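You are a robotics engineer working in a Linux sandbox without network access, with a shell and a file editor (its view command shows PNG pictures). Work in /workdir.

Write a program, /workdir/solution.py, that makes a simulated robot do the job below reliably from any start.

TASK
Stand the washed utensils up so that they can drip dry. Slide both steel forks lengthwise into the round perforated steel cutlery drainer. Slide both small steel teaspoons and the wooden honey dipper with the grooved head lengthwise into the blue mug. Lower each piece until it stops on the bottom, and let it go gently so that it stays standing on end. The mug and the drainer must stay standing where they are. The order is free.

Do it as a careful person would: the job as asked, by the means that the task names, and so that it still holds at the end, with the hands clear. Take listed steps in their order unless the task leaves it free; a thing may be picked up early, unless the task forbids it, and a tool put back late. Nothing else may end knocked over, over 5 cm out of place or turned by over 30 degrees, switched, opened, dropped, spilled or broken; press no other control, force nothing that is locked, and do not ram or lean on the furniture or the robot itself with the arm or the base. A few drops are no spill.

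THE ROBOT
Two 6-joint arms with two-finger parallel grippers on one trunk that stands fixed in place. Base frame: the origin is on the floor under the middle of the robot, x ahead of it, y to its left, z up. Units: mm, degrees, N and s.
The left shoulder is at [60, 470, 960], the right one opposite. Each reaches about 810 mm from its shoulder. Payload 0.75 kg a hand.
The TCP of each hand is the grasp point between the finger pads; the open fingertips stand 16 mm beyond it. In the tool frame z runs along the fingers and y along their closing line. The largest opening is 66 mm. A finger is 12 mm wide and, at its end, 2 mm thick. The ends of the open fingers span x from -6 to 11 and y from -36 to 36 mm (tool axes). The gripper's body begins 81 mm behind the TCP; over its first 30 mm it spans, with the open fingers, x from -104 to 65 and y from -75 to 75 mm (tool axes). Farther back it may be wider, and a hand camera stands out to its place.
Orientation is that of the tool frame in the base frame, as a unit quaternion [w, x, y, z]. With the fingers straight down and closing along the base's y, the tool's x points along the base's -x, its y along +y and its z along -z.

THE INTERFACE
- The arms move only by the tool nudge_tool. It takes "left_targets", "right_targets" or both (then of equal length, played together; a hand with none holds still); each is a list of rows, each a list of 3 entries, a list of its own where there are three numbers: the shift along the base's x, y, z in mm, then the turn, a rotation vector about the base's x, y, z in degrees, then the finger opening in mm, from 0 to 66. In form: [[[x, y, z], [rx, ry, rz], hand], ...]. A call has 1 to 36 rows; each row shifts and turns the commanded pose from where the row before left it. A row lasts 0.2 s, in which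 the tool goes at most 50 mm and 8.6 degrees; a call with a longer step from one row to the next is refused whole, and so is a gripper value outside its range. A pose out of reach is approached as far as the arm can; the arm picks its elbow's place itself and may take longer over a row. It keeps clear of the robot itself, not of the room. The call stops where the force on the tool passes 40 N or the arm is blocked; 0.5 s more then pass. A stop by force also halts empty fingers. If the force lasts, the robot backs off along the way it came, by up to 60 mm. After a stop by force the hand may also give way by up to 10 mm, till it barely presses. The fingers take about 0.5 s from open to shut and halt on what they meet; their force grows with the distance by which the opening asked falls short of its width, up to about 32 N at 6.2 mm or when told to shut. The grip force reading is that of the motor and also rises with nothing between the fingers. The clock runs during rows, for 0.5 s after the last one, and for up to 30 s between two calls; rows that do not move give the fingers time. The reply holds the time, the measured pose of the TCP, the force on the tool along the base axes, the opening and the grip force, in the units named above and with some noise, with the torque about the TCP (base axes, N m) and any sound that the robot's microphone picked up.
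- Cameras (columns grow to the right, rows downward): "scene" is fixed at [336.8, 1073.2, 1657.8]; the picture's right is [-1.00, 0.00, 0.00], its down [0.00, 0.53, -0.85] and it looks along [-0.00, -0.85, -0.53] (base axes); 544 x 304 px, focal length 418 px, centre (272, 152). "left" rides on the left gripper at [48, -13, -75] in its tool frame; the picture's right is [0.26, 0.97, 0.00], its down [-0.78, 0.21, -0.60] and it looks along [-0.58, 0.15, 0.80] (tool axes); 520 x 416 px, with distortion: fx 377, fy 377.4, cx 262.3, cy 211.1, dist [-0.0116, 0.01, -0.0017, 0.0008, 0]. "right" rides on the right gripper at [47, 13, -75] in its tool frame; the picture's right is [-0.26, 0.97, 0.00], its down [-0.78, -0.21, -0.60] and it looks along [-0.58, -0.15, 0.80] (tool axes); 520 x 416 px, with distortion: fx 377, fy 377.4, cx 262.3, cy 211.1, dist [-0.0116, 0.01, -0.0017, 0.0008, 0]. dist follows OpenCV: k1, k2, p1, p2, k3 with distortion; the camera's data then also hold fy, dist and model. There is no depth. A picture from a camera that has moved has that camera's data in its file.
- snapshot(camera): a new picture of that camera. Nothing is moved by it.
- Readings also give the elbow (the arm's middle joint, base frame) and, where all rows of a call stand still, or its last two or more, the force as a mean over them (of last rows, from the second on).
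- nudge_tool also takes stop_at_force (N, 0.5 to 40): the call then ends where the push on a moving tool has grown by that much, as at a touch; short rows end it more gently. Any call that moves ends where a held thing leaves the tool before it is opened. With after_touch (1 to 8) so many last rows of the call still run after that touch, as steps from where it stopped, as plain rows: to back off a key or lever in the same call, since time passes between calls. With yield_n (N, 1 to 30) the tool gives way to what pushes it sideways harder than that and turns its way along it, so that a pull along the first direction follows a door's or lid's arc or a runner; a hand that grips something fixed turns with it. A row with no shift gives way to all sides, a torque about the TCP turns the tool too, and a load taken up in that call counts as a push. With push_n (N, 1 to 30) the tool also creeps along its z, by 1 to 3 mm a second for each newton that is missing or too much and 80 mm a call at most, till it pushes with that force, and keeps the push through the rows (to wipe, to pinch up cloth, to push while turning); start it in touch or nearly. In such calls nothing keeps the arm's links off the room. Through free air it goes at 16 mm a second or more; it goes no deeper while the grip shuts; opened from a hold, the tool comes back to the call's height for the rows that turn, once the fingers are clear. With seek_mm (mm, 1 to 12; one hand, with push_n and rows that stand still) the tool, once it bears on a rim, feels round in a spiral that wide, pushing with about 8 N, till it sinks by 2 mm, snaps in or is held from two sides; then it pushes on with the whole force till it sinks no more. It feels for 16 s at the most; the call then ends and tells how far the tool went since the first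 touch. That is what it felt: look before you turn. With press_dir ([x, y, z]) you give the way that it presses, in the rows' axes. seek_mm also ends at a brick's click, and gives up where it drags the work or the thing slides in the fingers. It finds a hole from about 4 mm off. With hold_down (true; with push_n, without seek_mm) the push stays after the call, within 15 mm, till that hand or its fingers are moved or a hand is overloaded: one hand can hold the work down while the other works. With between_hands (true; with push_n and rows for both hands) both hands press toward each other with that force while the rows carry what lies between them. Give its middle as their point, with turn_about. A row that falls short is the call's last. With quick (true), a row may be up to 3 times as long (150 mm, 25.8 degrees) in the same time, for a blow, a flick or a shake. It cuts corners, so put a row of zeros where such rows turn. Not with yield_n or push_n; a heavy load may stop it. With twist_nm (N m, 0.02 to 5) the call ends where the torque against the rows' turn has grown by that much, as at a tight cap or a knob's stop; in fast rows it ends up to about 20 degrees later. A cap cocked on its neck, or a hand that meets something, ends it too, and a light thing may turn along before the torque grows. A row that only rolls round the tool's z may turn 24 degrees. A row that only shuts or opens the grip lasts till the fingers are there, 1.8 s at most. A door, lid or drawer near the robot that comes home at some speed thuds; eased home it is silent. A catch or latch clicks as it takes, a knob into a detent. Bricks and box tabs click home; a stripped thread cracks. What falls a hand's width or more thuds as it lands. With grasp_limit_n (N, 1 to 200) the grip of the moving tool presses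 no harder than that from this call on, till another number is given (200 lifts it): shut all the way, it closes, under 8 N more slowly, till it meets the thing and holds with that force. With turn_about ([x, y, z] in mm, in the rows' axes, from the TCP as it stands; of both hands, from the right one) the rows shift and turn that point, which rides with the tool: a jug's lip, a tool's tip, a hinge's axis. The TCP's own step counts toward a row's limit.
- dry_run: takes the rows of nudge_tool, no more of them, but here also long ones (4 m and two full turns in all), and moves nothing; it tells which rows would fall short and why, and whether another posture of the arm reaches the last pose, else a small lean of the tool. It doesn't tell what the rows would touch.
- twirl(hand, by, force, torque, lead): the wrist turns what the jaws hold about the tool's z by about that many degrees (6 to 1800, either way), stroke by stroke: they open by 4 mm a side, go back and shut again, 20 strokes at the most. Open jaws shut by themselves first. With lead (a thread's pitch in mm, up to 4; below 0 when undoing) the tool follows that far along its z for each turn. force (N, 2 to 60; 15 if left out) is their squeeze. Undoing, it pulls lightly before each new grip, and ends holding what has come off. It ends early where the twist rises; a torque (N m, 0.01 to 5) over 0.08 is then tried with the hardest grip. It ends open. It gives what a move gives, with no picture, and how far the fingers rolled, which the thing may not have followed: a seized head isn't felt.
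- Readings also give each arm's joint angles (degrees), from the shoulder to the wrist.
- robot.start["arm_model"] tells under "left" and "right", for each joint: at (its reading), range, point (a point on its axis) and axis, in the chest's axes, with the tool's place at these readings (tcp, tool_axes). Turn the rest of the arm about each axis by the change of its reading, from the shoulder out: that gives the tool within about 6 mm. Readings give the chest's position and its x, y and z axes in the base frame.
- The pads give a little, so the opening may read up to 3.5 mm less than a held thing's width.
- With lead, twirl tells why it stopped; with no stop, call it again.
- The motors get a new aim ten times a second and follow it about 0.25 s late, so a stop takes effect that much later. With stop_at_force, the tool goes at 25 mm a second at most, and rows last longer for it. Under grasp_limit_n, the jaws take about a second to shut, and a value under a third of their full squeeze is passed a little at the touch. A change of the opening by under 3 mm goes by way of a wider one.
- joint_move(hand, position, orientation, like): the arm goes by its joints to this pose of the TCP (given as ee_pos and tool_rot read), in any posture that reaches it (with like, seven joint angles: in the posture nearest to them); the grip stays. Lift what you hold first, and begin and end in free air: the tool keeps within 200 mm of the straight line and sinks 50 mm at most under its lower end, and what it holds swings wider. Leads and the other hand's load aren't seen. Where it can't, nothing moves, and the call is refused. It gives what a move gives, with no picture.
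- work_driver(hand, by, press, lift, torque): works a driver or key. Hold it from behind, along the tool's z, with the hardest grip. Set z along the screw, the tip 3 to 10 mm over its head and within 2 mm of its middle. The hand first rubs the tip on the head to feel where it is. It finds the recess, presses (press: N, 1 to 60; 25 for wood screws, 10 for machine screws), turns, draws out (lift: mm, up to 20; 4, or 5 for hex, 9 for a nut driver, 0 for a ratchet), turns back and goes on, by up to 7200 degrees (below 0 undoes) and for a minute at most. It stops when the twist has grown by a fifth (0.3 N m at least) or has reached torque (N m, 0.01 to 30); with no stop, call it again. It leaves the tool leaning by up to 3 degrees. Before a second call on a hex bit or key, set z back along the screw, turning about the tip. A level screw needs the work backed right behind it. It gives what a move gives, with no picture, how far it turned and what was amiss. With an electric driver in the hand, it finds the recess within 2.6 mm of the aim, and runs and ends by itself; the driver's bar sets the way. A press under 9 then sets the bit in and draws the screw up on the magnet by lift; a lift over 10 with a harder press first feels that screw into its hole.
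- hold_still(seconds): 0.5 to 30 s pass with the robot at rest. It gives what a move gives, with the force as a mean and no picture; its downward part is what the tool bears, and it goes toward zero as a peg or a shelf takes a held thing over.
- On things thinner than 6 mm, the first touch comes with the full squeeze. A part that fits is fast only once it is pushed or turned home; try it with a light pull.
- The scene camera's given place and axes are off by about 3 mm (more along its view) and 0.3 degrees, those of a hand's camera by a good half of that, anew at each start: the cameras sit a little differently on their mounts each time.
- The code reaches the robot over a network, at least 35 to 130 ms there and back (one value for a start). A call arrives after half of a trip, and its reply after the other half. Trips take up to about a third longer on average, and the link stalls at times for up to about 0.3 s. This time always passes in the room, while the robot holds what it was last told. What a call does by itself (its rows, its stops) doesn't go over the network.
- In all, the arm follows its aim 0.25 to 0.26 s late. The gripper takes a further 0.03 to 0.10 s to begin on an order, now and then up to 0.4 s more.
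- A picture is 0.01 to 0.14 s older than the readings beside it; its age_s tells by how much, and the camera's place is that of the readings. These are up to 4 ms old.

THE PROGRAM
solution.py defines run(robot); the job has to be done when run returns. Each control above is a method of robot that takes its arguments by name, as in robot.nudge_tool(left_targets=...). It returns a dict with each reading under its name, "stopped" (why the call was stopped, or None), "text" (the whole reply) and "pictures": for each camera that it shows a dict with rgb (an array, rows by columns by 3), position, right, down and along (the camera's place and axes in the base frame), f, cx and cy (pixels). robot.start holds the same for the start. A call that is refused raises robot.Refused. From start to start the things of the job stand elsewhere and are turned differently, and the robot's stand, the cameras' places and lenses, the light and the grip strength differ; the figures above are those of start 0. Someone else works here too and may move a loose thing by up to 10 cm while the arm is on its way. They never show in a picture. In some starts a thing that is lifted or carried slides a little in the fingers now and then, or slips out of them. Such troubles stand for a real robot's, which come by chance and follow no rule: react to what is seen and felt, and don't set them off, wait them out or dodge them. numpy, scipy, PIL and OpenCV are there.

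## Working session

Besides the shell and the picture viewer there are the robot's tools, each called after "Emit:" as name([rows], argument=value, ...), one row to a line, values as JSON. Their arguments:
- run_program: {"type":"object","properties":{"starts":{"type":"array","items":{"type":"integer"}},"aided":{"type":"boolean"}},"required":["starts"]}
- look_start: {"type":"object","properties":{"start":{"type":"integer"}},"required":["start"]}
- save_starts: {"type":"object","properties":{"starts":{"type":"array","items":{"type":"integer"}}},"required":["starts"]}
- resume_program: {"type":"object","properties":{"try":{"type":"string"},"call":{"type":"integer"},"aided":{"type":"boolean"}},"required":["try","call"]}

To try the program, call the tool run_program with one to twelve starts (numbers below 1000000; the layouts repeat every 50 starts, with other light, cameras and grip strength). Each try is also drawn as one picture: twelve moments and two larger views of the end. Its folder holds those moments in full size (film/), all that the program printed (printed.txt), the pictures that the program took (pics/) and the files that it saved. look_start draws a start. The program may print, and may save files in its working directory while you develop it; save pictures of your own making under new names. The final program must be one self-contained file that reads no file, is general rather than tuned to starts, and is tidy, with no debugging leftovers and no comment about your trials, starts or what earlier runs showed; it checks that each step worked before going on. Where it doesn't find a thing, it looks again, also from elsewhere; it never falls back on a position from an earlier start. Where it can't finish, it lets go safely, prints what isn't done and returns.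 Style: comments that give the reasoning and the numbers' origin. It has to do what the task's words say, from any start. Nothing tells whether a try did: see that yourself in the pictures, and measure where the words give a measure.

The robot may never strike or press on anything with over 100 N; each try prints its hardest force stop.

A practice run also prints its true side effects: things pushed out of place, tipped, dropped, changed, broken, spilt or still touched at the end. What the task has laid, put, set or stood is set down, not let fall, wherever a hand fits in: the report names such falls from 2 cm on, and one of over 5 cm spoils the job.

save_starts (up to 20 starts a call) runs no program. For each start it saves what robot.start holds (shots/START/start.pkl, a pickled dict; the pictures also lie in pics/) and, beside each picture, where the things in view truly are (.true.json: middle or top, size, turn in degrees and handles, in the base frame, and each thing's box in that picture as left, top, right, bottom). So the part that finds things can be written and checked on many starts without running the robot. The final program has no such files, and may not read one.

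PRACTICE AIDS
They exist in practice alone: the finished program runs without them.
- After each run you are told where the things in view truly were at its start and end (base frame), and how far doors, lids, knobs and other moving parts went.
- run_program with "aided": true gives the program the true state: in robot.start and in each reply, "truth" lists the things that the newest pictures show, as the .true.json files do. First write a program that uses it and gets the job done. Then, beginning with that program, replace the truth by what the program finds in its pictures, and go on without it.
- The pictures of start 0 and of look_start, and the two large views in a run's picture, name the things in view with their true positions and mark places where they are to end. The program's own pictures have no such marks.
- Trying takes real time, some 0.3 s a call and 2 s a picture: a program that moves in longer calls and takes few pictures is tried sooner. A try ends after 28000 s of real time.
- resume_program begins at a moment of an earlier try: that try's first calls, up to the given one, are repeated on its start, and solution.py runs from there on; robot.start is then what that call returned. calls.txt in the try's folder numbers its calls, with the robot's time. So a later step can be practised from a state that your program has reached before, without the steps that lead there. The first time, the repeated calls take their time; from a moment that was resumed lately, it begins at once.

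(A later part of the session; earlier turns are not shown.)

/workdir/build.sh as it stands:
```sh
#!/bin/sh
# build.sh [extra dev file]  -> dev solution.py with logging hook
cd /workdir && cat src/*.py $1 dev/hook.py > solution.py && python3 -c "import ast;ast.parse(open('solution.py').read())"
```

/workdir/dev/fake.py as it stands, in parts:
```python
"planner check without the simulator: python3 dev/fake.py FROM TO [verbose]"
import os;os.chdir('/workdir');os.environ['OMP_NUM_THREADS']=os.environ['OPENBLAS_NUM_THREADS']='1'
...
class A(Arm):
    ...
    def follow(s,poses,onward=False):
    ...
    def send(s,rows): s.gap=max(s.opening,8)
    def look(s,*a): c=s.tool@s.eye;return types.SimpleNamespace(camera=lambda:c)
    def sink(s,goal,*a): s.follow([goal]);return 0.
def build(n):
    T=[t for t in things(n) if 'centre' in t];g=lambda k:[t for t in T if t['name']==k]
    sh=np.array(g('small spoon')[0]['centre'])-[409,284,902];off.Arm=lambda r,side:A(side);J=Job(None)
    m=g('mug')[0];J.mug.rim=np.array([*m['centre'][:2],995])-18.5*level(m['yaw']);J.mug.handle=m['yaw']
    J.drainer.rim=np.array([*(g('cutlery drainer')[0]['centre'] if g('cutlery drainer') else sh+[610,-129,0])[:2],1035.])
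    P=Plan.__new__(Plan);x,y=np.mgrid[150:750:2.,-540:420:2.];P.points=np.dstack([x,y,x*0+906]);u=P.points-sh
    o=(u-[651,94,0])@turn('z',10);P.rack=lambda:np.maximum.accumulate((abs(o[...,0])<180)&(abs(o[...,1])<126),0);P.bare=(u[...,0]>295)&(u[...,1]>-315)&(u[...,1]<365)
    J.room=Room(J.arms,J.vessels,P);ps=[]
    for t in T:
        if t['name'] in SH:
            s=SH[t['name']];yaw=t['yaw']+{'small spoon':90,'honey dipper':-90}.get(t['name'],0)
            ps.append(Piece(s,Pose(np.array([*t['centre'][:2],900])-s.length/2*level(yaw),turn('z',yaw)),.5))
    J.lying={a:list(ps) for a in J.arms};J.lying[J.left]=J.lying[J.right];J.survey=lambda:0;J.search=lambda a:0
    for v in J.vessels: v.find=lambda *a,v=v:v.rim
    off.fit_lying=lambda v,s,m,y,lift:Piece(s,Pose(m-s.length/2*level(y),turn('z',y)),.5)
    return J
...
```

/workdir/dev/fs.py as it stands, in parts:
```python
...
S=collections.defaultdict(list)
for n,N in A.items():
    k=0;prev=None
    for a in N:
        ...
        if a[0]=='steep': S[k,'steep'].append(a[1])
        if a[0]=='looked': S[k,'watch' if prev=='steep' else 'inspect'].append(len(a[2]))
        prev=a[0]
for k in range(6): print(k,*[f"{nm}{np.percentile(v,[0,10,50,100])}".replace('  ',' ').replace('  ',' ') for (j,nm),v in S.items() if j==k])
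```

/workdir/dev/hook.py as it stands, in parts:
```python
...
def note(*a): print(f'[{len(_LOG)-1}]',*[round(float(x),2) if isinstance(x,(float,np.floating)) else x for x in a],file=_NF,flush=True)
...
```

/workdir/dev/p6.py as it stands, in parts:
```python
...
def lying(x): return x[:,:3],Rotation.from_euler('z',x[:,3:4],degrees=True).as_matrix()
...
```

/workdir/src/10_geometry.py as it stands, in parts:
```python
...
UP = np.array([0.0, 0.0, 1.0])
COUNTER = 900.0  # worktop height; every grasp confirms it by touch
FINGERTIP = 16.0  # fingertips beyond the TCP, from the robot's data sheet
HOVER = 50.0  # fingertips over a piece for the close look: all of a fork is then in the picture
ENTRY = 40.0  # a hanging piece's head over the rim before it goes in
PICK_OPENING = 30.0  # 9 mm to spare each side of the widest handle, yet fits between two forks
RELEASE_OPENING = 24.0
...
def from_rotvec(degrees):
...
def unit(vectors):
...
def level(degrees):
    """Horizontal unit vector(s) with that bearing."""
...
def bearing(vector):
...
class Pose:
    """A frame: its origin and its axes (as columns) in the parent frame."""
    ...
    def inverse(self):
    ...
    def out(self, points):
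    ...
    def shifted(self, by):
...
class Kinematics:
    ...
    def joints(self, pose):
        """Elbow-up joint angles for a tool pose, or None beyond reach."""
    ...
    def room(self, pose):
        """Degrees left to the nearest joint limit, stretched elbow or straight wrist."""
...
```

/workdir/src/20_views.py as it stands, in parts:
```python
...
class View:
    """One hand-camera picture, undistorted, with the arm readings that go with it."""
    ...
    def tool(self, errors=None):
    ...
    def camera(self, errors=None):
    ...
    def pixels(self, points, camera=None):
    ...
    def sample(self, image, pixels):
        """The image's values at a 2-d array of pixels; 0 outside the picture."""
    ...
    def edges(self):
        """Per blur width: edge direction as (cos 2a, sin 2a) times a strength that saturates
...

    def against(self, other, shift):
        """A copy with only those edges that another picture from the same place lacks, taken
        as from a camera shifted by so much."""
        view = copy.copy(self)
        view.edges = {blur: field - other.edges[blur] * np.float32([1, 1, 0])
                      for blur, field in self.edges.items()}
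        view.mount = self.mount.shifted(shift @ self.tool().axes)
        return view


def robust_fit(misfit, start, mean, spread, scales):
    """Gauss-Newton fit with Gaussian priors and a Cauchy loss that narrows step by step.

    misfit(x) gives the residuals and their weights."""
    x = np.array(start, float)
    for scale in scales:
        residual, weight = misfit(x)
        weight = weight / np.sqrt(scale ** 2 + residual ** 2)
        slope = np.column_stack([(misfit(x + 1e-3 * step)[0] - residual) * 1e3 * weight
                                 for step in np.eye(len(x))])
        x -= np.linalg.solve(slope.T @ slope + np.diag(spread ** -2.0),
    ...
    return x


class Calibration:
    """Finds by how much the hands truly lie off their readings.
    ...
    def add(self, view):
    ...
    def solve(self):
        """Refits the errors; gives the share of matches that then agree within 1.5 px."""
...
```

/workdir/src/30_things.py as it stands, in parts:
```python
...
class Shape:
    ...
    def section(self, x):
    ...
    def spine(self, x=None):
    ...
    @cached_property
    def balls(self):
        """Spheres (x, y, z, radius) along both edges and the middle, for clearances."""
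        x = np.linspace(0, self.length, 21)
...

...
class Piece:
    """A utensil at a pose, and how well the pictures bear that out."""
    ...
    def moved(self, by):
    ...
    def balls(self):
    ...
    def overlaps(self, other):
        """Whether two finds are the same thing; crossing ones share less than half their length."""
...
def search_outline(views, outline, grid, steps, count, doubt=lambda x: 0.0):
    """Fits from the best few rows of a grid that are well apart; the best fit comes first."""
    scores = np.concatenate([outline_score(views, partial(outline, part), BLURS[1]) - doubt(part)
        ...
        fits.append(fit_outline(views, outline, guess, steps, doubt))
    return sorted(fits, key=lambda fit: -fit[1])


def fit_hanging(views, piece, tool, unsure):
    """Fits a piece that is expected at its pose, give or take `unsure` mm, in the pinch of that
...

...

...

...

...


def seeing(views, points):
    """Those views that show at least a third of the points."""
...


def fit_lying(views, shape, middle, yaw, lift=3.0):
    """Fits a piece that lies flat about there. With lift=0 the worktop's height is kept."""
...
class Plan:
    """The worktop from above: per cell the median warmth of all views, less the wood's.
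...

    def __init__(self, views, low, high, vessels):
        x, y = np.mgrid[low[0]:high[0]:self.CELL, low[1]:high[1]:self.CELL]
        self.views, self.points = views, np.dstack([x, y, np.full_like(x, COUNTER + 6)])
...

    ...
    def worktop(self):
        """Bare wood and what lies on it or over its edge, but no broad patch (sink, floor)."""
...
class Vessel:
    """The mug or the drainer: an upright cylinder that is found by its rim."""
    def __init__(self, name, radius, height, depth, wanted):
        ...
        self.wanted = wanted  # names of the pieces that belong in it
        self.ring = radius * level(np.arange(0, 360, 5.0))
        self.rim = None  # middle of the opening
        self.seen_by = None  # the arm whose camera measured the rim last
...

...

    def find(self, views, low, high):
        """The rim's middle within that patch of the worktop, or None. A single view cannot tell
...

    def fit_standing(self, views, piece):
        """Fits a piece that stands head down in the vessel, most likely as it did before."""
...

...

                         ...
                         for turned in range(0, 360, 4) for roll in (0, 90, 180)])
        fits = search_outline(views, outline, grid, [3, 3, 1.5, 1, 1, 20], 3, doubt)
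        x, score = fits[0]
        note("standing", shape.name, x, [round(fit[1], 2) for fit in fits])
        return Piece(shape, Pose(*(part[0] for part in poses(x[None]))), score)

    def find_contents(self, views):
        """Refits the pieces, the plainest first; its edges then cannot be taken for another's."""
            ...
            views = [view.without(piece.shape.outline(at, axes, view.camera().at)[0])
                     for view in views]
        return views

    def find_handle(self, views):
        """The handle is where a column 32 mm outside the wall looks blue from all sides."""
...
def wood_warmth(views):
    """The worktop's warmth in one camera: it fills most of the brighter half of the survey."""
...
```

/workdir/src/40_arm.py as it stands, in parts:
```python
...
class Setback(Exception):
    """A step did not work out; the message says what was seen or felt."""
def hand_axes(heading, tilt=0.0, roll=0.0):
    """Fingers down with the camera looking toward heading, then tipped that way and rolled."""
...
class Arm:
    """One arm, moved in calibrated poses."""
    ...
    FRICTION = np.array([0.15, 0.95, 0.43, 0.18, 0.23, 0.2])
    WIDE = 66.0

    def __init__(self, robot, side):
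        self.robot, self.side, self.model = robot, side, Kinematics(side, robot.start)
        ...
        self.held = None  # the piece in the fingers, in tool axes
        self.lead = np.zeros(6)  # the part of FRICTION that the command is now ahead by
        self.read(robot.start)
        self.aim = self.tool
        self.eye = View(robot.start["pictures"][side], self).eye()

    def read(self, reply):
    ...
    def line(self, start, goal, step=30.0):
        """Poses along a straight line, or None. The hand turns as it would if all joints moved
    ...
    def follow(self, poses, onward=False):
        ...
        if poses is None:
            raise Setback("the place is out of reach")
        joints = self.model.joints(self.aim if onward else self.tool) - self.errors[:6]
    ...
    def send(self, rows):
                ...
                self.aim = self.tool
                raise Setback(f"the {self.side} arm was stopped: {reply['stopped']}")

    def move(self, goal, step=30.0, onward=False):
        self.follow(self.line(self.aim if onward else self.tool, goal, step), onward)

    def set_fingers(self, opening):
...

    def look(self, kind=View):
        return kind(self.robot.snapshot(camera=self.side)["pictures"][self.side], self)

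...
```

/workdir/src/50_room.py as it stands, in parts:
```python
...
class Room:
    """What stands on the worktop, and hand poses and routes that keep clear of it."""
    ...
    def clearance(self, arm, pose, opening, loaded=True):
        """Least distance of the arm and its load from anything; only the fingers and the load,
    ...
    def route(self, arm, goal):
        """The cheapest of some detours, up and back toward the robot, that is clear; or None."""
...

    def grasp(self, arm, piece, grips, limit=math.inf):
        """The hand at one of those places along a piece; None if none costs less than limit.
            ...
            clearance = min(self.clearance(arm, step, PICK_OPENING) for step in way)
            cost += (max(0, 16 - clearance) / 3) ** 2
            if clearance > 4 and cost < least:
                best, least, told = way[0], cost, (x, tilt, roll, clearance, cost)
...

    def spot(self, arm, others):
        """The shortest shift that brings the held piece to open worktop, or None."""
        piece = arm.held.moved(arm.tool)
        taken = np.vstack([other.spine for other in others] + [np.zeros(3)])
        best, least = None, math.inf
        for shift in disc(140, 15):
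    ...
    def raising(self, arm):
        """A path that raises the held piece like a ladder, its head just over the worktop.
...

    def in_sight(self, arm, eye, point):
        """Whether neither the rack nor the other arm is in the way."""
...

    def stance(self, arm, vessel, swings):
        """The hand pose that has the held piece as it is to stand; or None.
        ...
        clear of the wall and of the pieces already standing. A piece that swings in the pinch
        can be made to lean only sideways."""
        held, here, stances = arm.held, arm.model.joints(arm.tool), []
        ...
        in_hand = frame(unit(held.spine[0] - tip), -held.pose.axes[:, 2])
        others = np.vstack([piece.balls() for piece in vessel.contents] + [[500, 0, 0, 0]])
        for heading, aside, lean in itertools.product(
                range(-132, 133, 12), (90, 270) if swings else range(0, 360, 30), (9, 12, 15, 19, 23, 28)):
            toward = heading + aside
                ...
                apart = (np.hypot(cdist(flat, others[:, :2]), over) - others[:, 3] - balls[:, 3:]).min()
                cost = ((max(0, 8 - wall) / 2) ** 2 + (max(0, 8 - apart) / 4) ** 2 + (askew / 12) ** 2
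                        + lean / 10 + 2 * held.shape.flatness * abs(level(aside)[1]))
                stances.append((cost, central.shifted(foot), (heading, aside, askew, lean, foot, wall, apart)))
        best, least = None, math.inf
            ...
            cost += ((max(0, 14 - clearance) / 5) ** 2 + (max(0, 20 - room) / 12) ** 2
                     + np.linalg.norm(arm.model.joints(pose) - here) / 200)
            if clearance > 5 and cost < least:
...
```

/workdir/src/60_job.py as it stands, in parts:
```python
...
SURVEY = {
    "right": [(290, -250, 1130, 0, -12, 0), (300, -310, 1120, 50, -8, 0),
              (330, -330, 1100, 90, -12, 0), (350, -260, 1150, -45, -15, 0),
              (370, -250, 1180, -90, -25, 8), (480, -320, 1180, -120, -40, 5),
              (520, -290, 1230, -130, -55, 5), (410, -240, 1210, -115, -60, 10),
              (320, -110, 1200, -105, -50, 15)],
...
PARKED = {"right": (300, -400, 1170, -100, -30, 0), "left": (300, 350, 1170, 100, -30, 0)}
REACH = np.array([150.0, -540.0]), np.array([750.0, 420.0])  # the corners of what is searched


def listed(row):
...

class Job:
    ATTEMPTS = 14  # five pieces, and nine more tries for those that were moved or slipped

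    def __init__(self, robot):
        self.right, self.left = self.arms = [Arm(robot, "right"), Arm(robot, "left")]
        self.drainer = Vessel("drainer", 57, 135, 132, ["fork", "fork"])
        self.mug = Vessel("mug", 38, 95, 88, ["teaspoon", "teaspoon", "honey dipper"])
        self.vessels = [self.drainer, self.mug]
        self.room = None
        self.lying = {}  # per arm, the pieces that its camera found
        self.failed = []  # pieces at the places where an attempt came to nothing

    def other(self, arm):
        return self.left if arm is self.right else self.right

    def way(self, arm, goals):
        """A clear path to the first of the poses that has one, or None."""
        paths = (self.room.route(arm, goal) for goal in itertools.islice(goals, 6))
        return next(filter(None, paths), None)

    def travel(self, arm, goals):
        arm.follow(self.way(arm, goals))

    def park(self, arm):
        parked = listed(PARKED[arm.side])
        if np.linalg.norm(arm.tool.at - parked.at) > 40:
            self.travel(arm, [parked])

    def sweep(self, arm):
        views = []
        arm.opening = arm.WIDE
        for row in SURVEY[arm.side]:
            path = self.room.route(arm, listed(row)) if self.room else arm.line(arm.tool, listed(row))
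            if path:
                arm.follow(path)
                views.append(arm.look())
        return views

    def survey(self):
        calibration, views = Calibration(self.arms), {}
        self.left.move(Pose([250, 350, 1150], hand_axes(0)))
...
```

View /workdir/v/a.png

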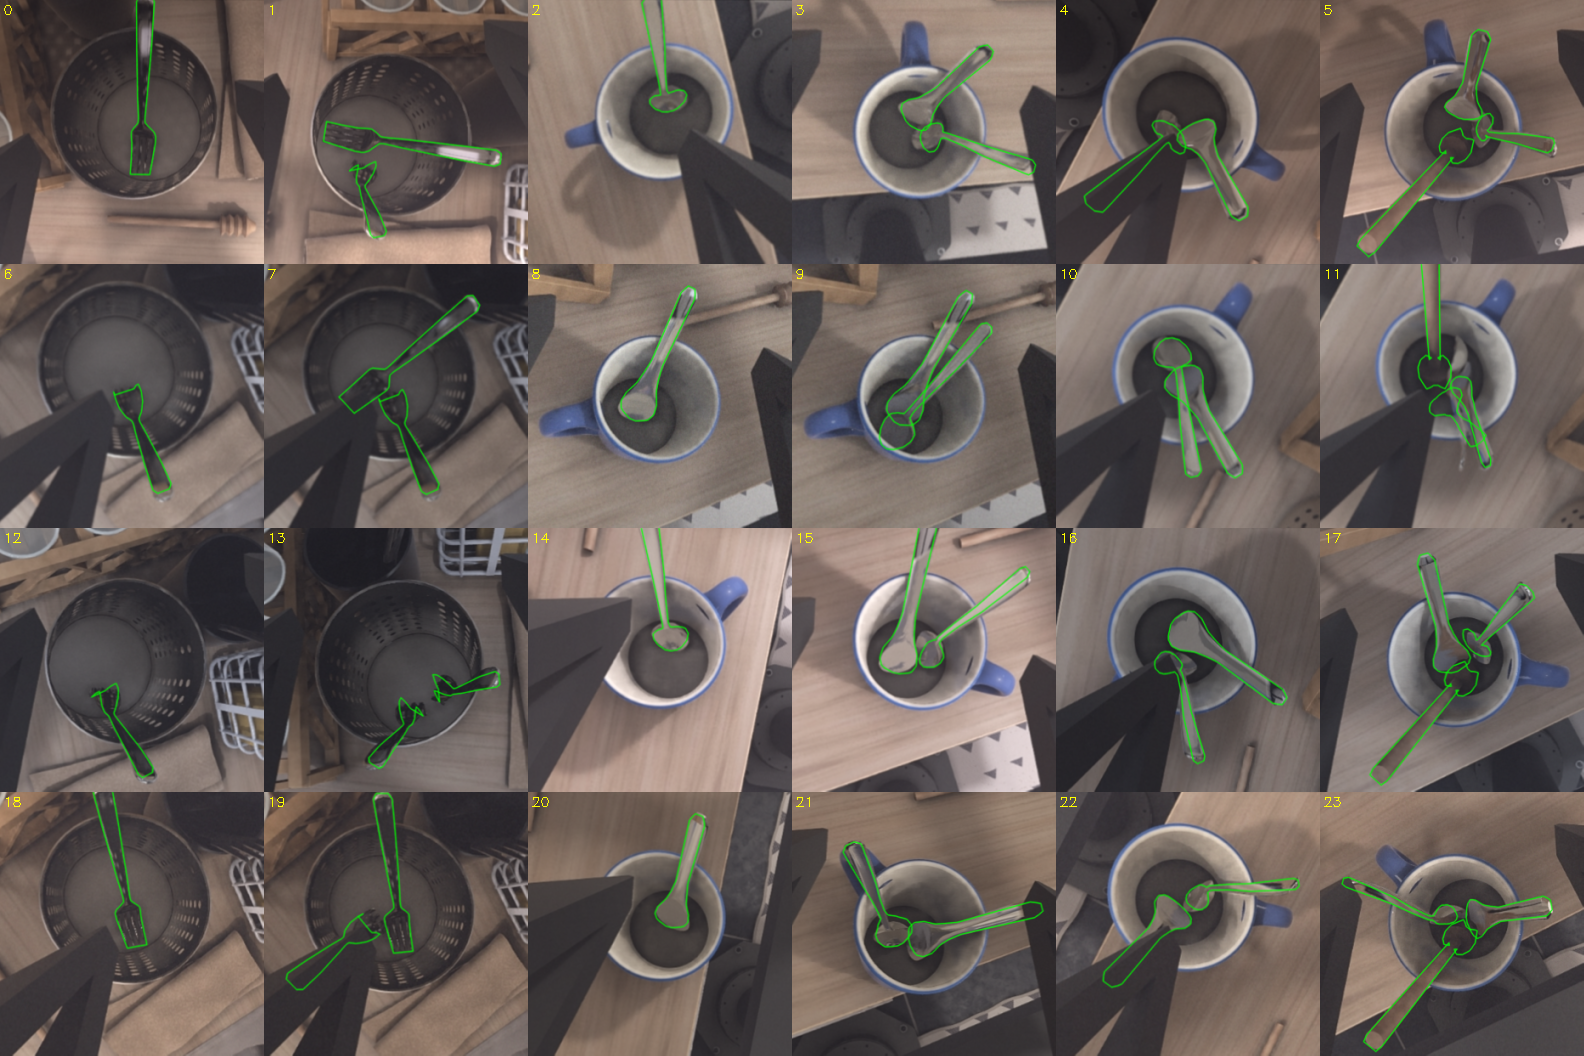

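```bash
cd /workdir; python3 - <<'E'
p='src/10_geometry.py';s=open(p).read()
s=s.replace("ENTRY = 40.0  # a hanging piece's head over the rim before it goes in","ENTRY = 60.0  # a hanging piece's head over the rim, as high as the handles that stand there")
open(p,'w').write(s)

p='src/20_views.py';s=open(p).read()
a=s.index("    def against(");b=s.index("def robust_fit")
s=s[:a]+'''    def against(self, other, motion):
        """A copy with only the edges that another picture from the same place lacks. Its camera
        is moved by `motion`, which brings the thing that has moved to a common place."""
        view = copy.copy(self)
        view.edges = {blur: field - other.edges[blur] * np.float32([1, 1, 0])
                      for blur, field in self.edges.items()}
        view.mount = self.tool().inverse() @ motion @ self.tool() @ self.mount
        return view


'''+s[b:]
open(p,'w').write(s)

p='src/30_things.py';s=open(p).read()
a=s.index("def fit_hanging(");b=s.index("def seeing(")
s=s[:a]+'''def fit_hanging(views, held, tool):
    """Fits a piece in the pinch of a tool that is at that pose, give or take 12 mm sideways.
    It may have slid along its length, swung about the closing line or rolled over.

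    Gives the piece in tool axes, and how far aside the tool seems to be."""
    grip, along = held.spine[np.abs(held.spine[:, 0]).argmin()], held.pose.axes[:, 0]

    def poses(x):
        # x: the tool's shift in x and y, then the slide, the swing and the roll.
        swing = from_rotvec(x[:, 3:4] * [0, 1, 0]) @ from_rotvec(x[:, 4:] * along)
        slid = held.pose.at - grip + x[:, 2:3] * along
        return grip + np.einsum("nij,nj->ni", swing, slid), swing @ held.pose.axes

    def outline(x, eye):
        at, axes = poses(x)
        return held.shape.outline(tool.out(at) + x[:, :3] * [1, 1, 0], tool.axes @ axes, eye)

    def doubt(x):
        return 0.01 * np.log1p((x / [4, 4, 6, 4, 30]) ** 2).sum(axis=1)

    aside = np.arange(-12, 13, 3.0)
    grid = itertools.product(aside, aside, (-10, 0, 10, 20), range(-50, 51, 2), (-90, 0, 90, 180))
    x, score = search_outline(views, outline, np.array(list(grid)), [1.5, 1.5, 2, 1, 0], 5, doubt)
    return (Piece(held.shape, Pose(*(part[0] for part in poses(x[None]))), score),
            x[:3] * [1, 1, 0])


'''+s[b:]
s=s.replace('"""Fits from the best few rows of a grid that are well apart; the best fit comes first."""','"""The best of so many fits, begun at the best rows of a grid that are well apart."""')
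s=s.replace("    return sorted(fits, key=lambda fit: -fit[1])\n",'''    note("   fits", *[f"{x} {score:.2f}" for x, score in sorted(fits, key=lambda fit: -fit[1])[:3]])
    return max(fits, key=lambda fit: fit[1])
''')
s=s.replace('''        fits = search_outline(views, outline, grid, [3, 3, 1.5, 1, 1, 20], 3, doubt)
        x, score = fits[0]
        note("standing", shape.name, x, [round(fit[1], 2) for fit in fits])
''','''        x, score = search_outline(views, outline, grid, [3, 3, 1.5, 1, 1, 20], 3, doubt)
''')
a=s.index("    def find(self, views, low, high):");b=s.index("    def fit_standing(")
s=s[:a]+'''    def find(self, views):
        """The rim's middle, or None. Clutter scores up to 0.25, so a rim at a new place has to
        reach 0.31, and one where it was seen before less."""
        if not views:
            return None
        known = self.rim is not None
        low, high = (self.rim - 120, self.rim + 120) if known else REACH
        heights = self.rim[2] + np.array([-6, 0, 6]) if known else [COUNTER + self.height]
        grid = np.array(list(itertools.product(
            np.arange(low[0], high[0], 4), np.arange(low[1], high[1], 4), heights)))

        def doubt(x):
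            return 0.12 * (np.tanh(((x - self.rim) ** 2).sum(axis=1) / 30 ** 2) if known else 1)

        rim, score = search_outline(views, lambda x, eye: x[:, None] + self.ring,
                                    grid, [3, 3, 3], 3, doubt)
        return rim if score > 0.19 else None

'''+s[b:]
s=s.replace("np.arange(0, 360, 5.0))\n        self.rim","np.arange(0, 360, 7.5))\n        self.rim")
s=s.replace('''                     for view in views]
        return views
''','''                     for view in views]
''')
open(p,'w').write(s)

p='src/40_arm.py';s=open(p).read()
s=s.replace('''        self.eye = View(robot.start["pictures"][side], self).eye()
''','''        self.lens = View(robot.start["pictures"][side], self)  # tells what open fingers hide
''')
s=s.replace('''                raise Setback(f"the {self.side} arm was stopped: {reply['stopped']}")
''','''                raise Setback(f"the {self.side} arm was stopped: {reply['stopped']}")
            if self.held and self.gap < self.SHUT:
                raise Setback(f"the {self.held.shape.name} has slipped out of the fingers")
''').replace("    WIDE = 66.0\n","    WIDE = 66.0\n    SHUT = 0.8  # empty fingers read 0, and a handle pinched across its thickness 1.7 mm\n")
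s=s.replace('''    def look(self, kind=View):
        return kind(''','''    def look(self):
        return View(''').replace('"the place is out of reach"','f"the {self.side} arm has no clear way to go"')
a=s.index("    def sink(");b=s.index("    def balls(")
s=s[:a]+'''    def sink(self, goal, beyond):
        """Feels down from just over the goal, at most `beyond` mm past it, and gives the height
        over the goal at which the hand stopped. Joint friction drowns the force reading, so a
        touch is told by the hand staying behind its 2.5 mm steps."""
        heights, lag = [self.tool.at[2] - goal.at[2]], 0.0
        while heights[-1] > -beyond and lag < 10:
            self.move(self.aim.shifted(-2.5 * UP), onward=True)
            heights.append(self.tool.at[2] - goal.at[2])
            lag += 2.5 + heights[-1] - heights[-2]
            if len(heights) > 2 and heights[-3] - heights[-1] < 1.2 and lag > 4:
                break
        note("sink", np.array(heights), self.tool.at - goal.at, lag)
        # Taking back the lag and some of the friction's play ends the pressing, but lifts nothing.
        self.send([[[0, 0, float(lag + 4)], [0, 0, 0], self.opening]])
        return heights[-1]

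'''+s[b:]
open(p,'w').write(s)

p='src/50_room.py';s=open(p).read()
a=s.index("    def in_sight(");b=s.index("    def stance(")
s=s[:a]+'''    def hidden(self, arm, camera, points):
        """The share of the points that a camera misses for its fingers, the rack or the other arm."""
        rays = np.linspace(camera.at, points, 20)
        seen = arm.lens.sample(arm.lens.free, arm.lens.pixels(points[None], camera))[0]
        seen *= self.from_rack(rays).min(axis=0) > 0
        for other in self.arms:
            if other is not arm:
                gaps = cdist(rays.reshape(-1, 3), other.body[:, :3]) - other.body[:, 3]
                seen *= gaps.reshape(*rays.shape[:2], -1).min(axis=(0, 2)) > 0
        return 1 - seen.mean()

    def outlooks(self, arm, points, distances, fault):
        """Hand poses from which the camera has the points well in view, the best first.

        fault(offset) tells how badly a camera at that offset from their middle would do."""
        here, eye, middle, poses = arm.model.joints(arm.tool), arm.lens.eye(), points.mean(axis=0), []
        spots = np.array([(0, 0, 1), (0, -0.2, 1), (-0.2, -0.1, 1), (0.2, -0.1, 1)])  # in the picture
        for turns in itertools.product(range(0, 360, 15), range(-20, -111, -15), (0, -25, 25)):
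            axes = hand_axes(*turns)
            for distance, spot in itertools.product(distances, spots):
                pose = Pose(middle - axes @ eye.out(distance * spot), axes)
                cost = fault(pose.out(eye.at) - middle) + distance / 150
                if cost < 12 and arm.model.room(pose) > 8:
                    cost += (12 * self.hidden(arm, pose @ eye, points)
                             + np.linalg.norm(arm.model.joints(pose) - here) / 150)
                    poses.append((cost, pose))
        return (pose for cost, pose in sorted(poses, key=lambda entry: entry[0])
                if cost < 18 and self.clearance(arm, pose, arm.WIDE) > 25)

'''+s[b:]
s=s.replace("def stance(self, arm, vessel, swings):","def stance(self, arm, vessel, swings, blocked):").replace('''        can be made to lean only sideways."""''','''        can be made to lean only sideways. The head keeps away from the blocked places."""''')
s=s.replace('''        others = np.vstack([piece.balls() for piece in vessel.contents] + [[500, 0, 0, 0]])
''','''        others = np.vstack([piece.balls() for piece in vessel.contents] + [[500, 0, 0, 0]])
        blocked = np.reshape(blocked, (-1, 3))[:, :2]
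''')
s=s.replace('''                cost = ((max(0, 8 - wall) / 2) ** 2 + (max(0, 8 - apart) / 4) ** 2 + (askew / 12) ** 2
                        + lean / 10 + 2 * held.shape.flatness * abs(level(aside)[1]))
''','''                # A foot half a head's width from the middle leaves room for the next one, and the
                # piece then leans too much to be jolted over.
                cost = ((max(0, 8 - wall) / 2) ** 2 + (max(0, 8 - apart) / 4) ** 2
                        + (askew / 14) ** 2 + ((foot @ level(toward) - 14) / 12) ** 2
                        + 2 * held.shape.flatness * abs(level(aside)[1])
                        + np.maximum(0, 12 - np.linalg.norm(blocked - foot[:2], axis=1)).sum())
''').replace("np.linalg.norm(arm.model.joints(pose) - here) / 200)","np.linalg.norm(arm.model.joints(pose) - here) / 100)")
s=s.replace("def grasp(self, arm, piece, grips, limit=math.inf):","def grasp(self, arm, piece, grips, taken, limit=math.inf):").replace('''            cost += (max(0, 16 - clearance) / 3) ** 2
''','''            closing = way[0].out(np.linspace([0, -16, FINGERTIP], [0, 16, FINGERTIP], 5))
            cost += (max(0, 16 - clearance) / 3) ** 2 + max(0, 12 - cdist(closing, taken).min())
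''').replace("def spot(self, arm, others):","def spot(self, arm, taken):").replace('''        taken = np.vstack([other.spine for other in others] + [np.zeros(3)])
''','')
open(p,'w').write(s)

p='src/60_job.py';s=open(p).read()
reach="REACH = np.array([150.0, -540.0]), np.array([750.0, 420.0])  # the corners of what is searched\n"
s=s.replace(reach,'''# A sweep that has to be repeated is shifted, up or back, for other glints and hidden spots.
SWEEP_SHIFTS = ((0, 0, 0), (-30, -40, 20), (-30, 40, 30))
''')
a=s.index("class Job:")
s=s[:a]+'''class Job:
    ATTEMPTS = 14  # five pieces, and nine more tries for those that were moved or slipped
    SEEN = 0.2  # score from which a piece counts as seen standing; clutter stays under it

    def __init__(self, robot):
        self.right, self.left = self.arms = [Arm(robot, "right"), Arm(robot, "left")]
        self.drainer = Vessel("drainer", 57, 135, 132, ["fork", "fork"])
        self.mug = Vessel("mug", 38, 95, 90, ["teaspoon", "teaspoon", "honey dipper"])
        self.vessels = [self.drainer, self.mug]
        self.room = None
        self.lying = {}  # per arm, the pieces that its camera found
        self.tried = []  # pieces at the places where a hand went for them

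    # -- getting about

    def other(self, arm):
        return self.left if arm is self.right else self.right

    def travel(self, arm, goal):
        arm.follow(self.room.route(arm, goal))

    def park(self, arm):
        parked = listed(PARKED[arm.side])
        if np.linalg.norm(arm.tool.at - parked.at) > 40:
            self.travel(arm, parked)

    # -- looking

    def sweep(self, arm, shift):
        views = []
        arm.opening = arm.WIDE
        for row in SURVEY[arm.side]:
            pose = listed(row).shifted(shift)
            if self.room is None:
                path = arm.line(arm.tool, pose)
            else:
                path = self.room.clearance(arm, pose, arm.WIDE) > 10 and self.room.route(arm, pose)
            if path:
                arm.follow(path)
                views.append(arm.look())
        return views

    def survey(self):
        """Calibrates both arms, and finds the vessels, the rack and the pieces."""
        calibration, views = Calibration(self.arms), {arm: [] for arm in self.arms}
        self.left.move(Pose([250, 350, 1150], hand_axes(0)))  # out of the right hand's way
        for shift in SWEEP_SHIFTS:
            for arm in self.arms:
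                for view in self.sweep(arm, shift):
                    views[arm].append(view)
                    calibration.add(view)
                arm.move(listed(PARKED[arm.side]))
                arm.wood = wood_warmth(views[arm])
            agreement = calibration.solve()
            note("calibration", agreement, self.right.errors, self.left.errors)
            # The rack hides the drainer from the left camera.
            rims = self.drainer.find(views[self.right]), self.mug.find(calibration.views)
            if agreement > 0.25 and all(rim is not None for rim in rims):
                break
        else:
            raise Setback("the mug and the drainer were not both found")
        self.drainer.rim, self.mug.rim = rims
        self.mug.find_handle(calibration.views)
        self.room = Room(self.arms, self.vessels, Plan(calibration.views, self.vessels))
        self.lying = {arm: Plan(views[arm], self.vessels).pieces() for arm in self.arms}

    def search(self, arm, shift):
        self.park(self.other(arm))
        views = self.sweep(arm, shift)
        self.lying[arm] = Plan(views, self.vessels).pieces() if views else []
        note("found", [(piece.shape.name, round(piece.score, 2), piece.middle) for piece in self.lying[arm]])

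    def views_of(self, arm, points, distances, fault, count):
        """Up to so many views of the points, from directions as far apart as is handy."""
        directions = []
        arm.opening = arm.WIDE

        def fault_or_same(offset):
            return fault(offset) + sum(8 * math.exp(-3 * np.linalg.norm(unit(offset) - direction))
                                       for direction in directions)

        for _ in range(count):
            outlooks = itertools.islice(self.room.outlooks(arm, points, distances, fault_or_same), 8)
            path = next(filter(None, (self.room.route(arm, pose) for pose in outlooks)), None)
            if path:
                arm.follow(path)
                view = arm.look()
                directions.append(unit(view.camera().at - points.mean(axis=0)))
                note("looked", arm.side, view.camera().at - points.mean(axis=0), self.room.hidden(arm, view.camera(), points))
                yield view

    def inspect(self, arm, vessel):
        """Looks into a vessel from three places, for its rim and for how the pieces stand."""
        self.park(self.other(arm))
        points = vessel.rim + np.vstack([vessel.ring[::6], 1.4 * vessel.ring[::6] + 50 * UP])
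        views = list(self.views_of(arm, points, 2 * vessel.radius + np.array([90, 130]),
                                   lambda offset: 8 * np.linalg.norm(unit(offset)[:2]), 3))
        rim = vessel.find(views)
        if rim is None:
            raise Setback(f"the {vessel.name} is not to be seen from above")
        vessel.rim, vessel.seen_by = rim, arm
        vessel.find_contents(views)
        if vessel is self.mug:
            vessel.find_handle(views)
        note("inspected", vessel.name, vessel.rim, vessel.handle, [(piece.shape.name, round(piece.score, 2), piece.middle) for piece in vessel.contents])

    def watch(self, arm, vessel):
        """Measures how the piece hangs and where the rim is under it. Shut fingers blind the
        hand's own camera, so the other hand looks. The piece is moved a little between two
        pictures from each place, which tells it from the tiles and the rack behind it."""
        watcher, start = self.other(arm), arm.tool
        stops = [arm.aim.shifted(10 * UP - 20 * level(bearing(start.axes[:, 2]))), arm.aim]
        points = np.vstack([start.out(arm.held.spine[10::5]), vessel.rim + vessel.ring[::12]])

        def fault(offset):  # a swing shows along the closing line, and the rim from above
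            sight = unit(offset)
            return 4 * (1 - abs(sight @ start.axes[:, 1])) + ((sight[2] - 0.35) / 0.25) ** 2

        views, changes = [], []
        for before, stop in zip(self.views_of(watcher, points, (260, 330, 420), fault, 2), stops):
            motion = start @ arm.tool.inverse()
            arm.move(stop, step=8)
            after = watcher.look()
            views += [before, after]
            changes += [before.against(after, motion),
                        after.against(before, start @ arm.tool.inverse())]
        self.park(watcher)
        rim = vessel.find(views)
        if rim is None:
            raise Setback(f"the {vessel.name} is not to be seen under the {arm.held.shape.name}")
        # The arms' frames differ by up to 15 mm. The rim shows by how much, unless it was moved.
        offset = rim - vessel.rim
        if np.linalg.norm(offset[:2]) > 20:
            offset[:2] = 0
        held, aside = fit_hanging(changes, arm.held, start.shifted(offset))
        note("watched", len(views), offset, aside, held.score, held.spine[-1] - arm.held.spine[-1])
        if held.score < 0.08:
            raise Setback(f"the {held.shape.name} is not to be seen in the fingers")
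        arm.held, vessel.rim = held, rim - offset - aside

    # -- handling

    def pick(self, arm, piece, grasp):
        """Comes down on a lying piece, correcting by two close looks, and grips it."""
        shape = piece.shape
        arm.opening = PICK_OPENING
        self.travel(arm, grasp.shifted(HOVER * UP))
        for height in (22, 11):
            seen = fit_lying([arm.look()], shape, piece.pose.out([shape.length / 2, 0, 0]),
                             bearing(piece.pose.axes[:, 0]), lift=0.0)
            note("refit", seen.score, seen.pose.at - piece.pose.at)
            if seen.score < 0.24:  # a piece scores over 0.3, bare wood about 0.1
                raise Setback(f"the {shape.name} is no longer where it was seen")
            piece, grasp = seen, seen.pose @ piece.pose.inverse() @ grasp
            arm.move(grasp.shifted(height * UP), step=10)
        arm.sink(grasp, 20)
        arm.set_fingers(0)
        held = piece.moved(grasp.inverse())
        width = 2 * shape.section(shape.stations[np.abs(held.spine[:, 0]).argmin()])[0]
        note("gap", arm.gap, width)
        if not arm.SHUT < arm.gap < width + 4:
            raise Setback(f"the fingers shut to {arm.gap:.0f} mm on a handle of {width:.0f} mm")
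        arm.held, arm.trail = held, [arm.tool]

    def lay(self, arm, pose):
        """Sets the held piece down flat, with the hand at that pose, and gives it as it lies."""
        arm.move(pose.shifted(11 * UP), step=6)
        arm.sink(pose, 10)
        piece, arm.held = arm.held.moved(pose), None
        arm.set_fingers(PICK_OPENING)
        arm.move(pose.shifted(HOVER * UP), step=12)
        return piece

    def take(self, arm, piece):
        """Grips a piece by its handle's end and raises it. If that end is hemmed in, the piece
        is first gripped farther along and laid where there is room."""
        shape = piece.shape
        taken = np.vstack([other.balls()[:, :3] for other in self.lying[arm]
                           if other.score > 0.26] + [np.zeros(3)])
        grasp = self.room.grasp(arm, piece, shape.grips, taken, limit=3.0)
        if grasp is None:
            middle = self.room.grasp(arm, piece, shape.length * np.array([0.5, 0.58, 0.4, 0.3]), taken)
            if middle:
                self.pick(arm, piece, middle)
                start, shift = arm.tool, self.room.spot(arm, taken)
                for pose in (start, start.shifted(shift)):
                    arm.move(pose.shifted(30 * UP), step=10)
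                piece = self.lay(arm, start.shifted(shift))
            grasp = self.room.grasp(arm, piece, shape.grips, taken)
        if grasp is None:
            raise Setback(f"there is no room for the {arm.side} hand at the {shape.name}")
        self.pick(arm, piece, grasp)
        arm.trail += self.room.raising(arm)
        arm.follow(arm.trail[1:])

    def poise(self, arm, vessel, swings, blocked):
        """Brings the held piece over the place where it is to stand; gives the hand's pose there."""
        stance = self.room.stance(arm, vessel, swings, blocked)
        if stance is None:
            raise Setback(f"there is no room for the {arm.side} hand at the {vessel.name}")
        self.travel(arm, stance.shifted((vessel.depth + ENTRY) * UP))
        return stance

    def lower(self, arm, vessel, stance):
        """Lowers the held piece; tells whether it got to the bottom. The steps are shortest where
        the head passes the rim, since each one takes out what the last was off by."""
        for height in [*vessel.depth + np.array([40, 22, 8, -4, -20]), 45, 25, 12]:
            arm.move(stance.shifted(height * UP), step=6)
            note("down", height, arm.tool.out(arm.held.spine[-1]) - arm.aim.out(arm.held.spine[-1]))
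            if height < vessel.depth + 20 and arm.tool.at[2] - arm.aim.at[2] > 7:
                return False
        # The bottom is known within 5 mm. A weak pinch gives way before the touch is felt, so the
        # hand goes no more than 8 mm past it.
        return arm.sink(stance, 8) < 7

    def place(self, arm, vessel):
        swings, blocked = False, []
        for _ in range(5):
            self.poise(arm, vessel, swings, blocked)
            held, rim = arm.held, vessel.rim
            self.watch(arm, vessel)
            swung = arm.held.pose.axes[:, 0] @ held.pose.axes[:, 0] < math.cos(math.radians(10))
            swings = swings or swung
            if swung or np.linalg.norm(vessel.rim - rim) > 20:
                continue
            stance = self.poise(arm, vessel, swings, blocked)
            if self.lower(arm, vessel, stance):
                break
            note("BLOCKED")
            blocked.append(stance.out(arm.held.spine[-1]) - vessel.rim)
            arm.move(stance.shifted((vessel.depth + ENTRY) * UP), step=10)
        else:
            raise Setback(f"the {arm.held.shape.name} did not get to the {vessel.name}'s bottom")
        vessel.contents.append(arm.held.moved(arm.tool.shifted(-vessel.rim)))
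        arm.held = None
        for opening in (arm.gap + 4, RELEASE_OPENING):  # it settles while the fingers still guide it
            arm.set_fingers(opening)
        arm.move(arm.tool.shifted(-40 * arm.tool.axes[:, 2] + 15 * UP), step=8)

    def withdraw(self, arm):
        """Straight up: out of a vessel, or off a piece on the worktop."""
        rise = COUNTER + 190 - arm.held.moved(arm.tool).spine[-1, 2] if arm.held else 0
        rise = max(rise, COUNTER + FINGERTIP + HOVER - arm.tool.at[2])
        steps = (arm.tool.shifted(height * UP) for height in np.arange(0, max(1, rise), 10))
        arm.follow(list(itertools.takewhile(lambda pose: arm.model.room(pose) > 0, steps)))

    def recover(self, arm, vessel):
        """Empties the hand safely after a setback, and looks where things now are."""
        vessel.seen_by, lost = None, None
        if arm.held and arm.gap >= arm.SHUT:
            self.withdraw(arm)
            self.travel(arm, arm.trail[-1].shifted(10 * UP))
            arm.follow([pose.shifted(10 * UP) for pose in reversed(arm.trail)])
            self.lay(arm, arm.trail[0])
        else:
            lost, arm.held = arm.held and arm.held.moved(arm.tool.shifted(-vessel.rim)), None
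            arm.set_fingers(max(arm.gap, RELEASE_OPENING))
            self.withdraw(arm)
        if lost and np.linalg.norm(lost.spine[-1, :2]) < vessel.radius + 30:  # it may have gone in
            vessel.contents.append(lost)
            self.inspect(arm, vessel)
            self.strike_off(lost.shape.name)
        self.search(arm, SWEEP_SHIFTS[0])

    # -- keeping count

    def missing(self, least=-math.inf):
        """What is not in its vessel, counting only the pieces with at least that score."""
        return [(name, vessel) for vessel in self.vessels for name in (
            Counter(vessel.wanted) - Counter(piece.shape.name for piece in vessel.contents
                                             if piece.score >= least)).elements()]

    def strike_off(self, name):
        """No longer counts a piece of that name that was not seen standing, if there is one."""
        for vessel in self.vessels:
            unseen = [piece for piece in vessel.contents
                      if piece.shape.name == name and piece.score < self.SEEN]
            if unseen:
                vessel.contents.remove(min(unseen, key=lambda piece: piece.score))

    def choose(self):
        """The next arm, piece and vessel, or None. The forks go first, which makes room round the
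        dipper; a place that was tried before waits, and is given up after three tries."""
        choices = []
        for order, (name, vessel) in enumerate(self.missing()):
            for arm in [self.right] if vessel is self.drainer else self.arms:
                for piece in self.lying[arm]:
                    tries = sum(map(piece.overlaps, self.tried))
                    if piece.shape.name == name and piece.score > 0.24 and tries < 3:
                        reach = np.linalg.norm(piece.middle - arm.model.shoulder)
                        choices.append((10 * tries + order - piece.score + reach / 1000,
                                        (arm, piece, vessel)))
        return min(choices, key=lambda choice: choice[0], default=(0, None))[1]

    def next_step(self):
        """Like choose, but searches the worktop again if there is nothing to choose from. A piece
        that was not plainly seen standing is searched for too, once, in case it fell out."""
        for shift in SWEEP_SHIFTS:
            if self.choose() or not self.missing(self.SEEN):
                break
            for arm in self.arms:
                self.search(arm, shift)
            for name in {piece.shape.name for arm in self.arms for piece in self.lying[arm]
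                         if piece.score > 0.33}:
                self.strike_off(name)
            if not self.missing():
                break
        return self.choose()

    def work(self):
        self.survey()
        for arm, piece, vessel in itertools.islice(iter(self.next_step, None), self.ATTEMPTS):
            self.tried.append(piece)
            self.lying = {side: [other for other in pieces if not piece.overlaps(other)]
                          for side, pieces in self.lying.items()}
            note("=====", piece.shape.name, arm.side, piece.middle, piece.score)
            try:
                self.park(self.other(arm))
                if vessel.seen_by is not arm:
                    self.inspect(arm, vessel)
                self.take(arm, piece)
                self.place(arm, vessel)
                self.inspect(arm, vessel)
            except Setback as setback:
                note("SETBACK", setback, arm.gap)
                print(f"Setback: {setback}.")
                persist(self.recover, arm, vessel)
        for arm in self.arms:
            persist(self.park, arm)


def persist(step, *arguments):
    """Gives a step three tries; the last setback is passed on."""
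    for _ in range(2):
        try:
            return step(*arguments)
        except Setback as setback:
            print(f"Setback: {setback}.")
    return step(*arguments)


def run(robot):
    job = Job(robot)
    try:
        job.work()
    except Setback as setback:
        print(f"Giving up: {setback}.")
    for name, vessel in job.missing():
        print(f"Not done: a {name} is not standing in the {vessel.name}.")
    if not job.missing():
        print("All five pieces were stood up.")
'''
open(p,'w').write(s)
p='src/10_geometry.py';s=open(p).read()
s=s.replace("FINGERTIP =",reach+"FINGERTIP =",1);open(p,'w').write(s)
p='src/30_things.py';s=open(p).read()
s=s.replace('''    def __init__(self, views, low, high, vessels):
''','''    def __init__(self, views, vessels):
        low, high = REACH
''');open(p,'w').write(s)
p='src/40_arm.py';s=open(p).read()
s=s.replace('''        self.lead = np.zeros(6)''','''        self.trail = []  # the poses by which it was raised from the worktop
        self.lead = np.zeros(6)''',1);open(p,'w').write(s)
p='src/50_room.py';s=open(p).read()
s=s.replace('''"""The shortest shift that brings the held piece to open worktop, or None."""
        piece = arm.held.moved(arm.tool)
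        best, least = None, math.inf''','''"""The shortest shift that brings the held piece to open worktop."""
        piece = arm.held.moved(arm.tool)
        best, least = np.zeros(3), math.inf''');open(p,'w').write(s)

p='dev/fake.py';s=open(p).read()
s=s.replace("c=s.tool@s.eye;return types.SimpleNamespace(camera=lambda:c)","c=s.tool@s.lens.eye();return types.SimpleNamespace(camera=lambda:c,against=lambda*a:0)")
s=s.replace("J.search=lambda a:0","J.search=lambda*a:0;off.fit_hanging=lambda v,h,t:(h,np.zeros(3))").replace("v.find=lambda *a,v=v:v.rim","v.find=lambda a,v=v:v.rim.copy() if a else None;v.find_contents=v.find_handle=lambda a:0")
open(p,'w').write(s)
p='dev/fs.py';s=open(p).read()
s=s.replace("        if a[0]=='looked': S[k,'watch' if prev=='steep' else 'inspect'].append(len(a[2]))\n        prev=a[0]","""        if a[0]=='looked' and prev[0]=='steep': first=a;S[k,'hid'].append(a[3])
        elif a[0]=='looked' and prev is first: S[k,'hid'].append(a[3]);S[k,'base'].append(np.degrees(np.arccos(a[2]@first[2]/np.linalg.norm(a[2])/np.linalg.norm(first[2]))).round())
        prev=a""").replace("prev=None","prev=[0];first=None")
open(p,'w').write(s)
E
./build.sh; python3 dev/fake.py 0 1 v | cut -c1-130
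```

```text
0 ===== fork right [ 345 -230  907] 0.5
0 looked right [-55 -94 223] 0.0625
0 looked right [-87   3 227] 0.125
0 looked right [   8 -199  140] 0.0625
0 grasp fork 20 0 0 29 0
0 raising 62 -18 0 42 32
0 stance 84 180 0 15 [ -1 -16   0] 34 489 24 24
0 steep 0.39 11
0 looked left [-237   70   79] 0.0
0 looked left [-331   37   57] 0.0
0 stance 84 180 0 15 [ -1 -16   0] 34 489 24 24
0 steep -0.35 1
0 looked right [-77 -40 227] 0.125
0 looked right [-12 -57 195] 0.1875
0 looked right [   8 -199  140] 0.0625
0 ===== fork right [ 402 -209  907] 0.5
0 grasp fork 20 0 0 86 0
0 raising 45 -54 0 46 39
0 stance 0 180 -8 19 [-6  7  0] 34 6.5 13 34
0 steep 0.33 9
0 looked left [-324  228  166] 0.3333333
0 looked left [-404  146  -10] 0.08333331
0 stance 0 180 -8 19 [-6  7  0] 34 6.5 13 34
0 steep -0.41 1
0 looked right [-47 -51 233] 0.109375
0 looked right [ -19 -120  163] 0.0625
0 looked right [-160  -27  188] 0.0625
0 ===== teaspoon left [312 252 907] 0.5
0 looked left [ 26  -9 208] 0.0
0 looked left [-69   1 198] 0.0
0 looked left [ 23  89 188] 0.0
0 grasp teaspoon 14 0 0 63 0
0 raising 62 18 0 61 33
0 stance -108 0 0 15 [ -3 -11   0] 10 492 15 46
0 steep 0.44 11
0 looked right [ 145 -189  102] 0.0
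0 looked right [-240   57   80] 0.0
0 stance -108 0 0 15 [ -3 -11   0] 10 492 15 46
0 steep 0.21 1
0 looked left [ 26  -9 208] 0.0
0 looked left [-69   1 198] 0.0
0 looked left [ 23  89 188] 0.0
0 ===== teaspoon left [409 284 902] 0.5
0 grasp teaspoon 20 0 0 17 0.6
0 raising 62 -18 0 22 39
0 stance 0 0 8 12 [12  4  0] 8.6 10 9.3 43
0 steep 0.67 55
0 looked right [  -2 -244  105] 0.0
0 looked right [ 127 -221   46] 0.0
0 stance 0 0 8 12 [12  4  0] 8.6 10 9.3 43
0 steep 0.19 1
0 looked left [ 21  18 208] 0.0
0 looked left [-26 -50 197] 0.0
0 looked left [-66  64 188] 0.0
0 ===== honey dipper right [ 469 -178  908] 0.5
0 looked right [ 23 -37 205] 0.0
0 looked right [-66  39 190] 0.0
0 looked right [ 94 -64 176] 0.0
0 grasp honey dipper 22 0 12 16 0.56
0 raising 62 0 0 25 35
0 stance 36 90 0 15 [-4  6  0] 9.4 7 13 40
0 steep 0.62 57
0 looked left [-66 235 104] 0.0
0 looked left [ 65 247  45] 0.0
0 stance 24 90 0 15 [-3  7  0] 9.4 6.8 13 33
0 steep -0.11 3
0 looked right [-30 -32 205] 0.0
0 looked right [-38  42 197] 0.0
0 looked right [ 69 -86 178] 0.0
time 33.32388997077942
```

```bash
cd /workdir; sed -i 's/lambda offset: 8 \* np.linalg.norm(unit(offset)\[:2\])/lambda offset: 12 * np.linalg.norm(unit(offset)[:2])/; s/((sight\[2\] - 0.35) \/ 0.25)/((sight[2] - 0.4) \/ 0.2)/' src/60_job.py; ./build.sh
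```

```text
(no output)
```

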